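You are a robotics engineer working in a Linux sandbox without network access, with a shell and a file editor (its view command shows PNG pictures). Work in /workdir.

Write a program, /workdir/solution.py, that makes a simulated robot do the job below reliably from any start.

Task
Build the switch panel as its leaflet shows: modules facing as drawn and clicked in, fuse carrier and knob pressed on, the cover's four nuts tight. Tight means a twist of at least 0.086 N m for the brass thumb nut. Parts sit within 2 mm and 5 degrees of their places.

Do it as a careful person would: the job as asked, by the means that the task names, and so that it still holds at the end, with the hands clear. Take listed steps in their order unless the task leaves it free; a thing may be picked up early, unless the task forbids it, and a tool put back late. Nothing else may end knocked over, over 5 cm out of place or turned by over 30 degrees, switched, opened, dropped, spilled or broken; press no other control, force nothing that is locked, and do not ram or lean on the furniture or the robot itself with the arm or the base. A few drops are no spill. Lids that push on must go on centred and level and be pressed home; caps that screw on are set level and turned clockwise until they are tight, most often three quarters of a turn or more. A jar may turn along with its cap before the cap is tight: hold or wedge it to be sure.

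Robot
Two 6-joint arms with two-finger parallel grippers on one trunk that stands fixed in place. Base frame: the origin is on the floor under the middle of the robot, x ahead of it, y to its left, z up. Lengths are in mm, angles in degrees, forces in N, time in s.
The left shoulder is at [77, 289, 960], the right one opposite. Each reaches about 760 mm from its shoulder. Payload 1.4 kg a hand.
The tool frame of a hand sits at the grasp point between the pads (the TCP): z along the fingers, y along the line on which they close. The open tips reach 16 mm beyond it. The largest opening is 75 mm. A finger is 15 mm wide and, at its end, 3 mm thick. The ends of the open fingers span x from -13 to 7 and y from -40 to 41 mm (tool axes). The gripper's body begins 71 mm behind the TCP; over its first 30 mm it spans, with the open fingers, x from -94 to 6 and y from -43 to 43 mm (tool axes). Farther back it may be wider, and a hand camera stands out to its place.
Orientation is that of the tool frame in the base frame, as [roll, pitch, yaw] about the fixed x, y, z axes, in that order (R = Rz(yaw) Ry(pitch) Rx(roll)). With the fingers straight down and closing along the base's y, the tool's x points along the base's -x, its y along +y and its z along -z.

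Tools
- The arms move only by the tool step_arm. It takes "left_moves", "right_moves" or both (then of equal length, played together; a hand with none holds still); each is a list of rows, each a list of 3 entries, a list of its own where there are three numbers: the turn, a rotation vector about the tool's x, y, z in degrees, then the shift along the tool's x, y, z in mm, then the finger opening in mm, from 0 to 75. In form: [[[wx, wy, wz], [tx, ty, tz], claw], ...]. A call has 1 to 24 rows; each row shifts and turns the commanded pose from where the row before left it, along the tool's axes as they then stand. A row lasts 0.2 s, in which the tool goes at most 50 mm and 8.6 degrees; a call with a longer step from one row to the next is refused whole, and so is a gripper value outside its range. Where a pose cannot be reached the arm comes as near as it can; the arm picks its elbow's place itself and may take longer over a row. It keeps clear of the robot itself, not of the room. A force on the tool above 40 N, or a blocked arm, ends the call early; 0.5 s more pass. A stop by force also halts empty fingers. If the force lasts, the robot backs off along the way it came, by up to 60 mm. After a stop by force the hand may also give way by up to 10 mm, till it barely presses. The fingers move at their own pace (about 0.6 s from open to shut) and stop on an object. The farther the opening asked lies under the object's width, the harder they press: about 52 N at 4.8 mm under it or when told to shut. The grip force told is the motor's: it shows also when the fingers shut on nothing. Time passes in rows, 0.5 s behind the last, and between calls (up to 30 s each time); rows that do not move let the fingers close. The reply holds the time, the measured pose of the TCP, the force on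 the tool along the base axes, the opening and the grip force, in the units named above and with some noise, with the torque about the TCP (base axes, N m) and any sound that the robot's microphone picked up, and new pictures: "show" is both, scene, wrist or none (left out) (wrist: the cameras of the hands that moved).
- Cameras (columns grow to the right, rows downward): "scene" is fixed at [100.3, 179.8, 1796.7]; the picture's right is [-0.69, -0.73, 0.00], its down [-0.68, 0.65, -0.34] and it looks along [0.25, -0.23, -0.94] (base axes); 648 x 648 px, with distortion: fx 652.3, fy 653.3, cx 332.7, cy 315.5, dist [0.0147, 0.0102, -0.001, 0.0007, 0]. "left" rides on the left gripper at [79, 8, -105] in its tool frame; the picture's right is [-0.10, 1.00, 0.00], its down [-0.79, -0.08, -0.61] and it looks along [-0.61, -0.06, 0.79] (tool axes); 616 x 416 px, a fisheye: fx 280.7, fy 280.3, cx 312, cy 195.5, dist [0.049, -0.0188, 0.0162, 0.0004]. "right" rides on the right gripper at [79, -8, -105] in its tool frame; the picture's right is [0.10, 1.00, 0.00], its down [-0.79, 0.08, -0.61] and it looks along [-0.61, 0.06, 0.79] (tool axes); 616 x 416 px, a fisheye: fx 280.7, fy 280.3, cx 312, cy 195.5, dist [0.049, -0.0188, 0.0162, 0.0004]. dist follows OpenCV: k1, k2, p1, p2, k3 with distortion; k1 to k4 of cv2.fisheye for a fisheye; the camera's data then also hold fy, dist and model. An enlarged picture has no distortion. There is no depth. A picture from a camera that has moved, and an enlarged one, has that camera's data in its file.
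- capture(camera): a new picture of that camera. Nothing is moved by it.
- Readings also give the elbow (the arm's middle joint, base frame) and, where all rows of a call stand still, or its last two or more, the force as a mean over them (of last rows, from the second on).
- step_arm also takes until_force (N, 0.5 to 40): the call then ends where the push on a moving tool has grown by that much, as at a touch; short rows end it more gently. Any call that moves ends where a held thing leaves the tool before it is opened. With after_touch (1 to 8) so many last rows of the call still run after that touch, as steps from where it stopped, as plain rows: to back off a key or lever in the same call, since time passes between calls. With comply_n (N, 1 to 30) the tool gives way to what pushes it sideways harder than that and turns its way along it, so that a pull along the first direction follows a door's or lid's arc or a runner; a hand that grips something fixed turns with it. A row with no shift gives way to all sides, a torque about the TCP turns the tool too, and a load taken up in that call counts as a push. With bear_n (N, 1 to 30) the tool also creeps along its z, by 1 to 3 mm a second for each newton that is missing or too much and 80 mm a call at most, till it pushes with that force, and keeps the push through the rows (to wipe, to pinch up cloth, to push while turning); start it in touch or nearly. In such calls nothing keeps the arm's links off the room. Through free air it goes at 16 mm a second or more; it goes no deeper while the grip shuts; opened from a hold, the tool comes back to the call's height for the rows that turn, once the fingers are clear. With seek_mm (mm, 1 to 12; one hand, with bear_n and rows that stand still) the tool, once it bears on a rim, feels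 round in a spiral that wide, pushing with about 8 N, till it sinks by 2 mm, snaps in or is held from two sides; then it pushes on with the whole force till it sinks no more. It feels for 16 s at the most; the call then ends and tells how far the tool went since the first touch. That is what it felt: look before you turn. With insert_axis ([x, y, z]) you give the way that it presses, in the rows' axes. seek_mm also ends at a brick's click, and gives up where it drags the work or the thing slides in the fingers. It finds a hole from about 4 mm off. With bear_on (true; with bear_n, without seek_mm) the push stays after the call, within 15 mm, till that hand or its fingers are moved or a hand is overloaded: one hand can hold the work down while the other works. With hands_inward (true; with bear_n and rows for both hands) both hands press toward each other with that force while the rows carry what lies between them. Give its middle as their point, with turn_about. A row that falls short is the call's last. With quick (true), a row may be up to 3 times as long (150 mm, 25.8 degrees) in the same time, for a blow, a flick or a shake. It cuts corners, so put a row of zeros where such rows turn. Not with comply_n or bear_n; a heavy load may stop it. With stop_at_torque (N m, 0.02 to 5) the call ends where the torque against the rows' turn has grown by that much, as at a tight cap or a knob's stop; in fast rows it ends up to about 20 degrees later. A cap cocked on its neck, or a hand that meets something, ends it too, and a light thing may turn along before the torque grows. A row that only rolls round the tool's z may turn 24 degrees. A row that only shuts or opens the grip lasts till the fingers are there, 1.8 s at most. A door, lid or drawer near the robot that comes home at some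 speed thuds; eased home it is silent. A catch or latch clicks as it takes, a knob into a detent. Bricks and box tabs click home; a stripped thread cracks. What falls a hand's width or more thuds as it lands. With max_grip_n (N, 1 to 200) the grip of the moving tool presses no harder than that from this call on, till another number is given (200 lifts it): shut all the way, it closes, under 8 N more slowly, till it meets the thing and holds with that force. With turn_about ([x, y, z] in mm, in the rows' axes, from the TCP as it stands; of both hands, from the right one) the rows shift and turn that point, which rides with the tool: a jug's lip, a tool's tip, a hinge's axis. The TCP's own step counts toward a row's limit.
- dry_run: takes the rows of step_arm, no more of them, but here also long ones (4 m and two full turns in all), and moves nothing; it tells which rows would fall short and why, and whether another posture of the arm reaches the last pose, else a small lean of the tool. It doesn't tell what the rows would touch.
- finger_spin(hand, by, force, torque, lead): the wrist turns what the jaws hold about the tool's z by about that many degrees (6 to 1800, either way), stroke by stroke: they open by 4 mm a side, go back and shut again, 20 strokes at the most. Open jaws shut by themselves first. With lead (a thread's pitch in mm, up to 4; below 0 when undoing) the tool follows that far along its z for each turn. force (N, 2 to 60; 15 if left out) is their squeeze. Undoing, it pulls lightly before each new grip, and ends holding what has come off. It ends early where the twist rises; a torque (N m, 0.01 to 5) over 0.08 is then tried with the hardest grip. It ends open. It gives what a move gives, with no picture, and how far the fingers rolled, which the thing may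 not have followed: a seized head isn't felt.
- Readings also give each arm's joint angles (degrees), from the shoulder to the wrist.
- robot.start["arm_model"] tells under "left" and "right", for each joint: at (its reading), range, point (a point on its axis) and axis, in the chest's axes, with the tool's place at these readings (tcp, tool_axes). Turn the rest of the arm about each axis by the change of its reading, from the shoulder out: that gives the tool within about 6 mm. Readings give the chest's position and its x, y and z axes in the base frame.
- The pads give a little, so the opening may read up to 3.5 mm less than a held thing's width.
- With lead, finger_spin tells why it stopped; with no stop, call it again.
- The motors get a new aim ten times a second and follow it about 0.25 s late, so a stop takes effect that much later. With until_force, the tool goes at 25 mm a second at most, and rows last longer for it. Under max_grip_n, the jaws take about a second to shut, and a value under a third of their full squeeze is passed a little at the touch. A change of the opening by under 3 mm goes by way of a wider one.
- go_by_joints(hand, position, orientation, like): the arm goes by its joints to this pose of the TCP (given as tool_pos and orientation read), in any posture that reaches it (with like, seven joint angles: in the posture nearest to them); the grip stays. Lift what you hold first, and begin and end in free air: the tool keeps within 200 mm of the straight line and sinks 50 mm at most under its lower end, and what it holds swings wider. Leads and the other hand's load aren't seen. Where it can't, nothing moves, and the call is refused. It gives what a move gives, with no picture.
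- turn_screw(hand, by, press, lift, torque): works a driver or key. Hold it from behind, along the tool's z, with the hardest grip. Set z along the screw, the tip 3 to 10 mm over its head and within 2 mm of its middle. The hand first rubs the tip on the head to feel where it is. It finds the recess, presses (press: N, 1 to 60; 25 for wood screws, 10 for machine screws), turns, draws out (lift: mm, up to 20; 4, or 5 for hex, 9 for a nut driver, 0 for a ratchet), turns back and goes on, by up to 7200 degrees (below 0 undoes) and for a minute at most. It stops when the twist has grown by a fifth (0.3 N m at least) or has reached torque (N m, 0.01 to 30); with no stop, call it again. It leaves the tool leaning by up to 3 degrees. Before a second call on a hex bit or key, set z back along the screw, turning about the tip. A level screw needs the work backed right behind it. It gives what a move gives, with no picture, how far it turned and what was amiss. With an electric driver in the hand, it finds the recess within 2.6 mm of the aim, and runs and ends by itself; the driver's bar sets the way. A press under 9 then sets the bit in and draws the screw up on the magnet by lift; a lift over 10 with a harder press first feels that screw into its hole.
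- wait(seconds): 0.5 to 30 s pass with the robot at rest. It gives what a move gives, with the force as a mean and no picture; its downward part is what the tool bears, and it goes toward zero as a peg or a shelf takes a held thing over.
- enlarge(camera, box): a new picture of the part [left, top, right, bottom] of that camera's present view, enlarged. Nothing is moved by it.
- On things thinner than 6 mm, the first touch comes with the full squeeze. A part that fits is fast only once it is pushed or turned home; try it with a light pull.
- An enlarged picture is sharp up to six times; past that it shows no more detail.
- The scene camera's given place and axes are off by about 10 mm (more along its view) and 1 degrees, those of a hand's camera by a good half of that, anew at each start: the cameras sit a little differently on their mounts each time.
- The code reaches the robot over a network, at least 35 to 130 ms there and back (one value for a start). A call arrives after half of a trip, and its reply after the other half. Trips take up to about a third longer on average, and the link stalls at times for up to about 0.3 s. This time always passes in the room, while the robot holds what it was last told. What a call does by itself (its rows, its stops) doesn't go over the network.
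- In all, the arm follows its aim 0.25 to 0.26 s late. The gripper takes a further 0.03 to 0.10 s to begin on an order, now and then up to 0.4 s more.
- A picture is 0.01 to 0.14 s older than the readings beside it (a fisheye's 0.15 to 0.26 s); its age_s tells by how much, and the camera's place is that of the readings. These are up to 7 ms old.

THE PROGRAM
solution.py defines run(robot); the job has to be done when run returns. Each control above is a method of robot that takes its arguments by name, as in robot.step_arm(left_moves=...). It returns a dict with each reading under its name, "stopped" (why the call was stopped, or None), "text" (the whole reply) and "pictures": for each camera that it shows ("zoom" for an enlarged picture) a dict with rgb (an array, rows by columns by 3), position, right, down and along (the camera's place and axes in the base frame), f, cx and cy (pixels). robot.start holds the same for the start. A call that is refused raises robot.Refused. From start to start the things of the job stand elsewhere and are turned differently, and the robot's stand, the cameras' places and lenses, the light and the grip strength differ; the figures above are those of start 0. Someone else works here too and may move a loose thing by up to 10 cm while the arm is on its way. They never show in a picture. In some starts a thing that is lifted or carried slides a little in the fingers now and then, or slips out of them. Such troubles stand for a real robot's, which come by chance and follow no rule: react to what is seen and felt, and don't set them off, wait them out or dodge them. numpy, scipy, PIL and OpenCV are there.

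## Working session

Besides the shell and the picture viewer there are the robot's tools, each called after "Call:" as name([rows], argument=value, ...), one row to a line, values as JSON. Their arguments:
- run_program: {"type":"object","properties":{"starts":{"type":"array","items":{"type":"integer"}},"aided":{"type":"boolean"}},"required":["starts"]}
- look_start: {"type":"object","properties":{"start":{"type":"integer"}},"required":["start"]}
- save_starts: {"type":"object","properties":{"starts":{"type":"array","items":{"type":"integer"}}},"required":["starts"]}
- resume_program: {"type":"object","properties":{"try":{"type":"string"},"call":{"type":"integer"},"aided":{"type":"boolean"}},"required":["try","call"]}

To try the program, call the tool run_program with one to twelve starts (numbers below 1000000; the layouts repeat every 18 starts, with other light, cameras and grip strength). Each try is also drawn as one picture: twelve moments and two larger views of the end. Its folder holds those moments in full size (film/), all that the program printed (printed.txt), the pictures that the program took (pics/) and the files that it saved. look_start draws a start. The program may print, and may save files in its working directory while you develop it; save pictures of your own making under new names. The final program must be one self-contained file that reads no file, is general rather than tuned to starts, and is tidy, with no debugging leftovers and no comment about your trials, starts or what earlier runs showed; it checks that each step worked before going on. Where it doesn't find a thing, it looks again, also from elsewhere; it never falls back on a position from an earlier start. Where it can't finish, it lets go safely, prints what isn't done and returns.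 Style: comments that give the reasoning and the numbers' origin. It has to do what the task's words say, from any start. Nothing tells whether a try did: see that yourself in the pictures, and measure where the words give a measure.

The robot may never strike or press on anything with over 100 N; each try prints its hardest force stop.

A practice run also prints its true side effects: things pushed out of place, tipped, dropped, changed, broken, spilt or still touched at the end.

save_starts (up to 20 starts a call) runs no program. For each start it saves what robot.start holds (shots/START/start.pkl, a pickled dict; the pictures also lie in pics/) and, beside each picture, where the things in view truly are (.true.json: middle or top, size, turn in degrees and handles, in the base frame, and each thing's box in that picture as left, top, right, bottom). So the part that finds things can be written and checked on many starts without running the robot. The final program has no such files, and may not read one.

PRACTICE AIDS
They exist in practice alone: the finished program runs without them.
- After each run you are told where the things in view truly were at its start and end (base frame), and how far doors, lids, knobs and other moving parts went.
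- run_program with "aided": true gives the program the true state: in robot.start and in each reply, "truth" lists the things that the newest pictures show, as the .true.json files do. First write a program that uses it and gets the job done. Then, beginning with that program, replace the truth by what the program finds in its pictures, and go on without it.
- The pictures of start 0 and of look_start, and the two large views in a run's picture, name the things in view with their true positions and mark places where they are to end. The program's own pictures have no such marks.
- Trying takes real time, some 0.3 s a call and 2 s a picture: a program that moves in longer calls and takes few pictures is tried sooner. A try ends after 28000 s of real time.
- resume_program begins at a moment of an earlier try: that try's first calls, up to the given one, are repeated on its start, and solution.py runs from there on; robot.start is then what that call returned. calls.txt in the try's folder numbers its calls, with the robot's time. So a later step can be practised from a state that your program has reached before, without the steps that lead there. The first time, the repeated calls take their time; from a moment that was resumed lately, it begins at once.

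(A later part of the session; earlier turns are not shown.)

Call:
run_program(starts=[54,55,56,57], aided=true)

```text
start 54: the program ran to its end; ended at 769 s after 529 calls; force stops 0; side effects: none; picture: runs/036_start54/film.png
truly, at the start (base frame, mm): yellow switch panel base middle [477.0, 38.0, 770.0], turned 89.0 degrees; brown cover plate middle [479.0, 373.0, 754.0], turned 0.0 degrees; grey fuse base middle [690.0, -334.0, 755.0], turned 104.0 degrees; red pilot lamp module middle [471.0, -365.0, 756.0], turned 126.0 degrees; rocker switch middle [544.0, -285.0, 758.0], turned -129.0 degrees; rocker switch middle [555.0, -346.0, 758.0], turned -73.0 degrees; rocker switch middle [327.0, -401.0, 758.0], turned 132.0 degrees; rocker switch middle [542.0, -425.0, 758.0], turned 5.0 degrees; dimmer module middle [385.0, -161.0, 760.0], turned -120.0 degrees; black usb module middle [440.0, -268.0, 755.0], turned -83.0 degrees; three-pin socket module middle [391.0, -337.0, 755.0], turned -3.0 degrees; three-pin socket module middle [455.0, -157.0, 755.0], turned -85.0 degrees; three-pin socket module middle [552.0, -196.0, 755.0], turned 133.0 degrees; blue fuse carrier middle [672.0, -219.0, 751.0], turned -129.0 degrees; brass thumb nut middle [359.0, 255.0, 747.0], turned -101.0 degrees; brass thumb nut middle [454.0, 210.0, 747.0], turned -62.0 degrees
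truly, at the end (base frame, mm): yellow switch panel base middle [477.0, 38.0, 770.0], turned 89.0 degrees; brown cover plate middle [476.0, 44.0, 790.0], turned -90.0 degrees; grey fuse base middle [690.0, -334.0, 755.0], turned 104.0 degrees; red pilot lamp module middle [439.0, -11.0, 785.0], turned -91.0 degrees; rocker switch middle [544.0, -288.0, 758.0], turned -122.0 degrees; rocker switch middle [555.0, -346.0, 758.0], turned -73.0 degrees; rocker switch middle [327.0, -401.0, 758.0], turned 132.0 degrees; rocker switch middle [542.0, -425.0, 758.0], turned 5.0 degrees; dimmer module middle [385.0, -161.0, 760.0], turned -120.0 degrees; black usb module middle [438.0, -268.0, 755.0], turned -82.0 degrees; three-pin socket module middle [391.0, -337.0, 755.0], turned -3.0 degrees; three-pin socket module middle [455.0, -157.0, 755.0], turned -85.0 degrees; three-pin socket module middle [552.0, -196.0, 755.0], turned 133.0 degrees; blue fuse carrier middle [672.0, -219.0, 751.0], turned -129.0 degrees; black dimmer knob middle [651.0, -399.0, 747.0], turned 45.0 degrees; brass thumb nut middle [359.0, 255.0, 747.0], turned -101.0 degrees

start 55: the program ran to its end; ended at 1187 s after 716 calls; force stops 0; side effects: none; picture: runs/036_start55/film.png
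truly, at the start (base frame, mm): yellow switch panel base middle [431.0, 89.0, 770.0], turned -91.0 degrees; brown cover plate middle [434.0, 424.0, 754.0], turned 1.0 degrees; grey fuse base middle [582.0, -168.0, 755.0], turned -105.0 degrees; red pilot lamp module middle [306.0, -23.0, 756.0], turned 155.0 degrees; rocker switch middle [475.0, -343.0, 758.0], turned -60.0 degrees; rocker switch middle [426.0, -146.0, 758.0], turned 64.0 degrees; rocker switch middle [638.0, -177.0, 758.0], turned -180.0 degrees; rocker switch middle [608.0, -234.0, 758.0], turned -82.0 degrees; dimmer module middle [336.0, -155.0, 760.0], turned 82.0 degrees; black usb module middle [371.0, -337.0, 755.0], turned -72.0 degrees; three-pin socket module middle [312.0, -252.0, 755.0], turned 72.0 degrees; three-pin socket module middle [409.0, -215.0, 755.0], turned -52.0 degrees; three-pin socket module middle [515.0, -212.0, 755.0], turned -87.0 degrees; blue fuse carrier middle [587.0, -277.0, 751.0], turned -109.0 degrees; black dimmer knob middle [443.0, -279.0, 747.0], turned 177.0 degrees; brass thumb nut middle [275.0, 40.0, 747.0], turned -34.0 degrees
truly, at the end (base frame, mm): yellow switch panel base middle [436.0, 85.0, 770.0], turned -90.0 degrees; brown cover plate middle [437.0, 78.0, 790.0], turned 91.0 degrees; grey fuse base middle [582.0, -168.0, 755.0], turned -105.0 degrees; red pilot lamp module middle [306.0, -23.0, 756.0], turned 155.0 degrees; rocker switch middle [475.0, -343.0, 758.0], turned -60.0 degrees; rocker switch middle [426.0, -146.0, 758.0], turned 64.0 degrees; rocker switch middle [638.0, -177.0, 758.0], turned -180.0 degrees; rocker switch middle [608.0, -234.0, 758.0], turned -82.0 degrees; dimmer module middle [336.0, -155.0, 760.0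], turned 82.0 degrees; black usb module middle [399.0, 146.0, 783.0], turned -89.0 degrees; three-pin socket module middle [312.0, -252.0, 755.0], turned 72.0 degrees; three-pin socket module middle [409.0, -215.0, 755.0], turned -52.0 degrees; three-pin socket module middle [515.0, -212.0, 755.0], turned -87.0 degrees; blue fuse carrier middle [587.0, -277.0, 751.0], turned -109.0 degrees; black dimmer knob middle [443.0, -279.0, 747.0], turned 177.0 degrees; brass thumb nut middle [275.0, 40.0, 747.0], turned -34.0 degrees

start 56: the program ran to its end; ended at 633 s after 445 calls; force stops 0; side effects: none; picture: runs/036_start56/film.png
truly, at the start (base frame, mm): yellow switch panel base middle [370.0, 56.0, 770.0], turned -88.0 degrees; brown cover plate middle [481.0, 348.0, 754.0], turned 3.0 degrees; grey fuse base middle [599.0, -365.0, 755.0], turned 44.0 degrees; red pilot lamp module middle [442.0, -312.0, 756.0], turned 75.0 degrees; rocker switch middle [372.0, -252.0, 758.0], turned -85.0 degrees; rocker switch middle [311.0, -391.0, 758.0], turned -7.0 degrees; rocker switch middle [595.0, -310.0, 758.0], turned -89.0 degrees; rocker switch middle [426.0, -385.0, 758.0], turned 96.0 degrees; dimmer module middle [370.0, -327.0, 760.0], turned -18.0 degrees; black usb module middle [525.0, -298.0, 755.0], turned -134.0 degrees; three-pin socket module middle [290.0, -215.0, 755.0], turned -95.0 degrees; three-pin socket module middle [291.0, -321.0, 755.0], turned -120.0 degrees; three-pin socket module middle [401.0, -190.0, 755.0], turned -60.0 degrees; blue fuse carrier middle [574.0, -220.0, 751.0], turned -35.0 degrees; black dimmer knob middle [369.0, -424.0, 747.0], turned 85.0 degrees; brass thumb nut middle [246.0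, -36.0, 747.0], turned -44.0 degrees
truly, at the end (base frame, mm): yellow switch panel base middle [370.0, 56.0, 770.0], turned -88.0 degrees; brown cover plate middle [370.0, 49.0, 790.0], turned -87.0 degrees; grey fuse base middle [599.0, -365.0, 755.0], turned 44.0 degrees; rocker switch middle [310.0, -166.0, 758.0], turned 91.0 degrees; rocker switch middle [406.0, 85.0, 786.0], turned -87.0 degrees; rocker switch middle [595.0, -310.0, 758.0], turned -89.0 degrees; rocker switch middle [426.0, -385.0, 758.0], turned 96.0 degrees; dimmer module middle [370.0, -327.0, 760.0], turned -18.0 degrees; black usb module middle [525.0, -298.0, 755.0], turned -134.0 degrees; three-pin socket module middle [290.0, -215.0, 755.0], turned -95.0 degrees; three-pin socket module middle [291.0, -321.0, 755.0], turned -120.0 degrees; three-pin socket module middle [401.0, -194.0, 755.0], turned -57.0 degrees; blue fuse carrier middle [574.0, -220.0, 751.0], turned -35.0 degrees; black dimmer knob middle [369.0, -424.0, 747.0], turned 85.0 degrees; brass thumb nut middle [246.0, -36.0, 747.0], turned -44.0 degrees; brass thumb nut middle [282.0, 306.0, 747.0], turned -61.0 degrees

start 57: the program ran to its end; ended at 680 s after 488 calls; force stops 0; side effects: none; picture: runs/036_start57/film.png
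truly, at the start (base frame, mm): yellow switch panel base middle [504.0, 4.0, 770.0], turned -85.0 degrees; brown cover plate middle [545.0, 320.0, 754.0], turned 0.0 degrees; grey fuse base middle [517.0, -285.0, 755.0], turned -54.0 degrees; red pilot lamp module middle [405.0, -389.0, 756.0], turned 49.0 degrees; rocker switch middle [486.0, -451.0, 758.0], turned 142.0 degrees; rocker switch middle [657.0, -259.0, 758.0], turned -85.0 degrees; rocker switch middle [579.0, -436.0, 758.0], turned -97.0 degrees; rocker switch middle [620.0, -320.0, 758.0], turned 69.0 degrees; dimmer module middle [653.0, -403.0, 760.0], turned -96.0 degrees; black usb module middle [478.0, -370.0, 755.0], turned -176.0 degrees; three-pin socket module middle [405.0, -239.0, 755.0], turned -3.0 degrees; three-pin socket module middle [554.0, -350.0, 755.0], turned -173.0 degrees; three-pin socket module middle [538.0, -211.0, 755.0], turned -75.0 degrees; blue fuse carrier middle [728.0, -386.0, 751.0], turned 74.0 degrees; black dimmer knob middle [603.0, -484.0, 747.0], turned 171.0 degrees; brass thumb nut middle [382.0, 35.0, 747.0], turned 80.0 degrees
truly, at the end (base frame, mm): yellow switch panel base middle [504.0, 4.0, 770.0], turned -85.0 degrees; brown cover plate middle [506.0, -4.0, 790.0], turned -85.0 degrees; grey fuse base middle [517.0, -285.0, 755.0], turned -54.0 degrees; red pilot lamp module middle [405.0, -389.0, 756.0], turned 49.0 degrees; rocker switch middle [486.0, -451.0, 758.0], turned 142.0 degrees; rocker switch middle [657.0, -259.0, 758.0], turned -85.0 degrees; rocker switch middle [579.0, -436.0, 758.0], turned -97.0 degrees; rocker switch middle [620.0, -320.0, 758.0], turned 69.0 degrees; dimmer module middle [653.0, -403.0, 760.0], turned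 -96.0 degrees; black usb module middle [478.0, -370.0, 755.0], turned -176.0 degrees; three-pin socket module middle [405.0, -239.0, 755.0], turned -3.0 degrees; three-pin socket module middle [554.0, -350.0, 755.0], turned -173.0 degrees; three-pin socket module middle [466.0, 16.0, 783.0], turned -84.0 degrees; blue fuse carrier middle [728.0, -386.0, 751.0], turned 74.0 degrees; black dimmer knob middle [603.0, -484.0, 747.0], turned 171.0 degrees; brass thumb nut middle [382.0, 35.0, 747.0], turned 80.0 degrees
```

```bash
cd /workdir/dev; for s in 54 55 56 57; do echo == $s; ./sm 36_$s "SURVEY|STEP|TROUBLE|CRASH|END|DROP|ADOPT|COVER|PLAN|ident [23]" 190 | sed -n '/SURVEY/,$p'; done
```

```text
== 54
217 c182 p54 SURVEY True 223 missing []
234 c199 p57 DROP lamp 0.38 [491. -247. 798.]
235 c201 p57 TROUBLE dropped ['step']
258 c215 p61 ident 2 [496.28 -270.17 755. ] [('lamp', 0.69, 86), ('lamp', 0.14, 2)]
258 c215 p61 ADOPT True lamp [488. -264. 750.] 86 ['red pilot lamp [499. -272. 750.] tilt 85 yaw 145.0 foot -2']
269 c215 p61 PLAN lamp right 3.2 lean 6 0 tilt 84>90 [489. -263.] [476. -328.]
334 c252 p71 ident 2 [475.7 -337.56 755. ] [('lamp', 0.48, 85), ('lamp', 0.0, 1)]
334 c252 p71 ADOPT True lamp [478. -326. 749.] 85 ['red pilot lamp [470. -341. 750.] tilt 85 yaw 75.0 foot -2']
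349 c252 p71 PLAN lamp right 0.7 lean 30 55 tilt 85>0 [481. -324.] [350. 115.]
396 c285 p78 ADOPT True lamp [352. 112. 741.] 1 ['red pilot lamp [344. 115. 757.] tilt 0 yaw -106.0 foot 0']
396 c285 p78 PLAN lamp right 0.5 lean 15 15 [352. 112.] 
449 c341 p91 STEP lamp True 500
468 c359 p94 DROP cover 0.56 [443. 166. 918.]
469 c361 p94 TROUBLE dropped ['step']
477 c367 p95 COVER [440. 195. 783. -12. 12. 125.] ['yellow switch [477. 38. 770.] tilt 0 yaw 89.0 foot 0', 'brown cover pl [433. 199. 786.] tilt 13 yaw -53.0 foot 8']
477 c367 p95 PLAN cover left 1.7 lean 28 15 [440. 195.] 
577 c466 p117 TROUBLE the cover does not go home ['step', 'fit', 'press']
585 c474 p119 COVER [483. 40. 793. 3. 3. 89.] ['yellow switch [477. 38. 770.] tilt 0 yaw 89.0 foot 0', 'brown cover pl [478. 44. 796.] tilt 4 yaw -90.0 foot 48']
639 c527 p131 STEP cover True 764
641 c529 p131 END
== 55
236 c192 p58 SURVEY True 246 missing []
260 c212 p61 DROP usb 0.75 [470. 12. 829.]
261 c214 p61 TROUBLE dropped ['step']
353 c270 p77 ident 2 [407.14 -28.84 808.46] [('usb', 0.5, 98)]
353 c270 p77 ADOPT True usb [397. -34. 815.] 98 ['black usb modu [422. -16. 809.] tilt 78 yaw -70.0 foot 44']
364 c270 p77 PLAN usb right 2.6 lean 9 20 tilt 101>90 [399. -32.] [365. -327.]
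389 c290 p82 TROUBLE the usb is not where it should be ['step', 'fit', 'fetch', 'set_down', 'sight']
494 c356 p101 ident 2 [401.92 -30.72 808.28] [('usb', 0.39, 88)]
505 c362 p103 ident 3 [401.92 -30.72 808.28] [('usb', 0.26, 90)]
515 c368 p105 ident 2 [419.51 -41.76 808.29] [('usb', 0.43, 93)]
524 c374 p107 ident 3 [419.51 -41.76 808.29] [('usb', 0.45, 92)]
524 c374 p107 ADOPT True usb [401. -28. 809.] 92 ['black usb modu [418. -17. 809.] tilt 78 yaw -69.0 foot 44']
531 c374 p107 PLAN usb right 5.0 lean 42 45 tilt 92>90 [401. -27.] [582. -352.]
539 c380 p108 TROUBLE the usb is not where it should be ['step', 'fit', 'fetch', 'pick', 'reach', 'sight']
621 c438 p125 ident 2 [401.64 -31.65 808.19] [('usb', 0.47, 99)]
621 c438 p125 ADOPT True usb [392. -36. 815.] 99 ['black usb modu [418. -17. 809.] tilt 78 yaw -69.0 foot 44']
635 c438 p125 PLAN usb right 5.1 lean 8 20 tilt 102>90 [394. -35.] [290. 137.]
688 c475 p134 ident 2 [291.26 178.36 755. ] [('usb', 0.49, 85)]
688 c475 p134 ADOPT True usb [290. 191. 764.] 85 ['black usb modu [289. 177. 761.] tilt 78 yaw -1.0 foot -4']
698 c475 p134 PLAN usb right 0.0 lean 38 45 tilt 83>0 [292. 186.] [305. -455.]
715 c490 p137 TROUBLE the usb is not where it should be ['step', 'fit', 'fetch', 'pick', 'sight']
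726 c498 p139 TROUBLE the usb is not where it should be ['recover', 'put_back', 'set_down', 'sight']
742 c507 p141 TROUBLE the usb is not where it should be ['recover', 'put_back', 'set_down', 'sight']
765 c524 p145 ADOPT False usb [378. -274. 736.] 1 ['black usb modu [376. -272. 755.] tilt 0 yaw -168.0 foot 0']
776 c530 p147 ident 2 [377.74 -274.03 755. ] [('usb', 0.93, 0), ('usb', 0.35, 173)]
776 c530 p147 ADOPT False usb [377. -274. 740.] 0 ['black usb modu [376. -272. 755.] tilt 0 yaw -168.0 foot 0']
788 c536 p149 ident 3 [377.74 -274.03 755. ] [('usb', 0.9, 0), ('usb', 0.44, 1)]
788 c536 p149 ADOPT True usb [376. -274. 740.] 0 ['black usb modu [376. -272. 755.] tilt 0 yaw -168.0 foot 0']
790 c536 p149 PLAN usb right 2.4 lean 25 25 [378. -272.] 
843 c586 p160 STEP usb True 955
865 c604 p163 DROP cover 0.77 [426. 150. 937.]
867 c606 p163 TROUBLE dropped ['step']
877 c612 p164 COVER [403. 241. 780. -14. 12. 98.] ['yellow switch [436. 85. 770.] tilt 0 yaw -90.0 foot 0', 'brown cover pl [402. 246. 781.] tilt 16 yaw -81.0 foot 0']
877 c612 p164 PLAN cover left 0.4 lean 21 5 [403. 241.] 
890 c624 p166 TROUBLE the left arm was stopped: stopped in row 9 (left hand): the held thing left the tool; the commanded pose is now the measured one ['step', 'fit', 'fetch', 'pick', 'slide
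901 c631 p167 COVER [400. 238. 775. -14. 12. 99.] ['yellow switch [436. 85. 770.] tilt 0 yaw -90.0 foot 0', 'brown cover pl [398. 247. 781.] tilt 16 yaw -80.0 foot 0']
901 c631 p167 PLAN cover left 3.4 lean 36 20 [400. 238.] 
920 c647 p171 TROUBLE the cover is not where it should be ['step', 'fit', 'fetch', 'pick', 'sight']
928 c654 p173 TROUBLE the cover is not where it should be ['recover', 'put_back', 'set_down', 'sight']
944 c668 p176 TROUBLE the cover is not where it should be ['recover', 'put_back', 'set_down', 'sight']
961 c678 p178 COVER [398. 236. 781. -14. 12. 99.] ['yellow switch [436. 85. 770.] tilt 0 yaw -90.0 foot 0', 'brown cover pl [397. 242. 782.] tilt 17 yaw -81.0 foot 0']
961 c678 p178 PLAN cover left 2.1 lean 11 5 [398. 236.] 
1006 c714 p186 STEP cover True 1182
1007 c716 p186 END
== 56
258 c214 p65 SURVEY True 267 missing []
283 c232 p68 DROP rocker 0.69 [405. -18. 844.]
284 c234 p68 TROUBLE dropped ['step']
308 c250 p72 ADOPT True rocker [303. -163. 740.] 1 ['rocker switch [310. -166. 758.] tilt 0 yaw 91.0 foot 0']
313 c250 p72 PLAN rocker right 1.7 lean 15 15 [302. -386.] 
433 c361 p97 TROUBLE the rocker does not go home ['step', 'fit', 'press']
457 c387 p103 STEP rocker True 536
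476 c402 p106 DROP cover 0.26 [356. 371. 908.]
477 c404 p106 TROUBLE dropped ['step']
486 c410 p107 COVER [376. 375. 751. -0. 3. 5.] ['yellow switch [370. 56. 770.] tilt 0 yaw -88.0 foot 0', 'brown cover pl [384. 372. 753.] tilt 3 yaw 5.0 foot 5']
486 c410 p107 PLAN cover left 1.4 lean 3 0 [376. 375.] 
523 c443 p115 STEP cover True 628
525 c445 p115 END
== 57
340 c278 p92 SURVEY True 335 missing []
366 c295 p95 DROP socket 0.66 [516. -79. 816.]
367 c297 p95 TROUBLE dropped ['step']
507 c369 p122 ident 2 [514.24 -113.27 808.08] [('socket', 0.89, 0), ('socket', 0.23, 3)]
507 c369 p122 ADOPT True socket [514. -114. 789.] 0 ['three-pin sock [507. -112. 803.] tilt 0 yaw -75.0 foot 48']
507 c369 p122 PLAN socket right 2.7 lean 20 20 [514. -114.] 
559 c422 p134 STEP socket True 567
582 c442 p137 DROP cover 0.53 [487. 163. 939.]
583 c444 p137 TROUBLE dropped ['step']
591 c450 p138 COVER [415. 281. 753. -2. -9. 2.] ['yellow switch [504. 4. 770.] tilt 0 yaw -85.0 foot 0', 'brown cover pl [406. 283. 755.] tilt 10 yaw 2.0 foot -14']
591 c450 p138 PLAN cover left 2.8 lean 29 20 [415. 281.] 
638 c486 p146 STEP cover True 675
640 c488 p146 END
```

```bash
cd /workdir/dev; ./sm 36_56 "offset|STOPPED|HEARD|TROUBLE|STEP" 170 | sed -n '2,22p' | cut -c1-175; echo; ./sm 36_54 "offset|STOPPED|HEARD|TROUBLE|STEP|PLAN" 170 | sed -n '/PLAN cover/,$p' | cut -c1-175
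```

```text
351 c280 p79 offset [-2.26 2.08 20.66 0.59 0.26 -0.43] short [0.91 2.59 12.29] [1.2 0.9 4.2] T [-2.9 3.1] yaw 0 tilt 1 foot 48.0
388 c308 p85 offset [-0.25 -0.4 10.85 0.29 -0.27 -0.29] short [-0.72 0.74 2.81] [0.2 0.4 1.6] T [-0.9 1. ] yaw 0 tilt 0 foot 38.0
392 c312 p86 offset [-0.31 -1.63 3.04 -0.52 0.47 0.36] short [-2.6 -2.11 -9.09] [1.5 0. -1.7] T [-1. -0.] yaw 1 tilt 0 foot 29.0
400 c322 p88 offset [0.04 -0.5 2.33 1.52 0.08 0.26] short [-1.57 -0.57 -5.09] [-0.6 -0.9 -1.8] T [-1. -0.] yaw 1 tilt 0 foot 28.0
408 c331 p90 offset [0.1 -0.51 2.27 1.42 -0.04 0.28] short [-1.65 -0.69 -4.78] [1.2 0.9 -0.8] T [-1. -0.] yaw 1 tilt 0 foot 28.0
415 c340 p92 offset [0.09 -0.49 2.34 1.5 0.02 0.24] short [-1.36 -1.4 -5.11] [0.8 -0.1 -1.6] T [-1. -0.] yaw 1 tilt 0 foot 28.0
426 c352 p95 offset [0.15 -0.44 2.46 1.74 -0.04 0.18] short [-2.94 -2.63 -9.62] [-0.3 0.2 -1.9] T [-1. -0.] yaw 1 tilt 0 foot 28.0
433 c361 p97 offset [0.19 -0.45 2.43 1.66 -0.11 0.14] short [-3.01 -2.53 -8.3 ] [1.2 -0.1 -1.7] T [-1. -0.] yaw 1 tilt 0 foot 28.0
433 c361 p97 TROUBLE the rocker does not go home ['step', 'fit', 'press']
442 c370 p99 offset [0.02 -0.02 0.22 0.14 -0.23 0.28] short [-2.19 -0.85 -2.94] [-3.9 2. -1.2] T [-1. -0.] yaw 1 tilt 0 foot 28.0
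448 c376 p101 offset [-0.17 0.04 0.8 -0.06 -0.32 0.26] short [-0.86 0.35 -1.94] [-3.2 2.3 -1.4] T [-1. -0.] yaw 1 tilt 0 foot 28.0
457 c387 p103 offset [-0.18 0.06 0.63 -0.19 -0.36 0.29] short [-3.07 0.31 -2.96] [-0.2 1.2 -0.8] T [-1. -0.] yaw 1 tilt 0 foot 28.0
457 c387 p103 STEP rocker True 536
476 c402 p106 HEARD heard: thud
477 c404 p106 TROUBLE dropped ['step']
518 c439 p114 offset [0.28 0.07 8.52 -0.01 0.26 0.09] short [-0.23 -0.56 2.35] [0.1 0.8 2.4] T [0. 0.8] yaw 1 tilt 0 foot 57.0
523 c443 p115 offset [0.02 -0.27 0.22 0.2 -0.09 0.34] short [-2.52 -0.34 -2.78] [0. 0.3 -1.5] T [-0. -0.2] yaw 1 tilt 0 foot 48.0
523 c443 p115 STEP cover True 628

477 c367 p95 PLAN cover left 1.7 lean 28 15 [440. 195.] 
509 c396 p102 offset [-1.07 -0.83 10.51 -0.21 0.09 0.1 ] short [0.89 -0.84 5. ] [-0.1 0.8 -0.6] T [-1. -0.9] yaw -179 tilt 0 foot 59.0
525 c410 p105 offset [-1.26 -0.89 10.33 -0.67 0. -0.04] short [1.01 -1.12 4.55] [1. 0. -0.2] T [-1. -0.9] yaw -179 tilt 1 foot 58.0
528 c414 p106 offset [-0.31 -0.69 5.43 3.34 -0.23 -0. ] short [-2.75 0.93 -5.5 ] [0.2 0.3 -2.9] T [-1. -0.9] yaw -180 tilt 4 foot 48.0
542 c429 p109 offset [-0.25 -0.12 4.42 2.86 -0.46 0.02] short [0.02 -0.18 -2.09] [-0.1 0.2 -2.4] T [-1. -0.9] yaw -180 tilt 4 foot 48.0
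551 c439 p111 offset [-0.2 -0.04 4.37 2.8 -0.49 0.1 ] short [-1.49 0.68 -2.89] [0.8 0.5 -1.3] T [-1. -0.9] yaw -180 tilt 4 foot 48.0
559 c448 p113 offset [-0.15 -0.02 4.5 2.74 -0.43 0.06] short [-1.7 -0.53 -3.08] [-0.9 0.3 -2.4] T [-1. -0.9] yaw -180 tilt 4 foot 48.0
567 c457 p115 offset [-0.12 -0.02 4.54 2.69 -0.44 0.12] short [-1.63 -0.27 -2.62] [-0.3 0.1 -1.9] T [-1. -0.9] yaw -180 tilt 4 foot 48.0
577 c466 p117 offset [-0.21 -0.07 4.56 2.79 -0.42 0.14] short [-1.41 -0.52 -3.86] [-0.1 0.8 -2.2] T [-1. -0.9] yaw -179 tilt 4 foot 48.0
577 c466 p117 TROUBLE the cover does not go home ['step', 'fit', 'press']
585 c474 p119 offset [-0.06 -0.24 5.44 3.17 -0.04 0.15] short [3.32 -2.43 3.55] [4.4 -1.2 0.3] T [-1. -0.9] yaw -179 tilt 4 foot 48.0
592 c482 p121 offset [0.32 -0.49 4.61 3.19 0.22 0.16] short [-1.74 2.82 -2.78] [-3.3 -1.6 -0.5] T [-1. -0.9] yaw -179 tilt 4 foot 48.0
602 c491 p123 offset [-0.34 0.09 4.48 1.59 0.83 0.33] short [-1.9 -0.49 -3.42] [0.2 0.3 -1.6] T [-1. -0.9] yaw -179 tilt 4 foot 48.0
611 c500 p125 offset [-0.33 0.23 4.39 1.6 0.94 0.22] short [-2.43 -1.64 -4.51] [-0.5 -0.5 -2.8] T [-1. 0.1] yaw -179 tilt 4 foot 48.0
620 c509 p127 offset [-0.23 0.1 4.72 1.47 0.93 0.22] short [-0.47 -0.2 -3.46] [0.1 -0.9 -1.1] T [-1. -0.9] yaw -179 tilt 4 foot 48.0
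630 c518 p129 offset [-0.17 0.18 4.8 1.36 0.95 0.15] short [-1.53 -1.06 -2.45] [1.2 -0.3 -1.8] T [-1. -0.9] yaw -179 tilt 4 foot 48.0
639 c527 p131 offset [0. 0.21 -0.57 -0.32 0.21 -0.34] short [-0.57 -0.64 -3.17] [-0.7 -0.6 -2.3] T [-1. 1.1] yaw -179 tilt 0 foot 48.0
639 c527 p131 STEP cover True 764
```

```bash
cd /workdir/dev; wc -l src/*.py; cat build.py; cat ed.py
```

```text
    81 src/a_geom.py
   198 src/b_arm.py
   202 src/c_vision.py
   230 src/d_models.py
   291 src/e_scene.py
   256 src/f_find.py
   195 src/g_plan.py
   237 src/g_take.py
   208 src/h_look.py
   208 src/i_handle.py
   209 src/j_job.py
  2315 total
import glob,sys,os
# python3 build.py [test-name] : concatenates src/*.py (+ dev hooks and a test's run) into solution.py ; "final" = no hooks
parts=[open(f).read() for f in sorted(glob.glob('/workdir/dev/src/*.py'))]
src='\n\n'.join(p.rstrip('\n')+'\n' for p in parts)
name=sys.argv[1] if len(sys.argv)>1 else 'final'
if name=='final': src=''.join(l for l in src.splitlines(True) if '#DEV' not in l)
if name!='final':
    src+='\n\n'+open('/workdir/dev/hooks.py').read()
    if name!='dev': src+='\n\n'+open('/workdir/dev/tests/common.py').read()+'\n\n'+open(f'/workdir/dev/tests/{name}.py').read()
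compile(src,'solution.py','exec')
open('/workdir/solution.py','w').write(src);print(name,len(src.split('\n')),'lines')
def sub(f,a,b,n=1):
    s=open(f).read();assert a in s,(f,a);open(f,'w').write(s.replace(a,b) if n==0 else s.replace(a,b,n))
def between(f,a,b,new):
    s=open(f).read();i=s.index(a);j=s.index(b,i) if b else len(s);open(f,'w').write(s[:i]+new+s[j:])
```

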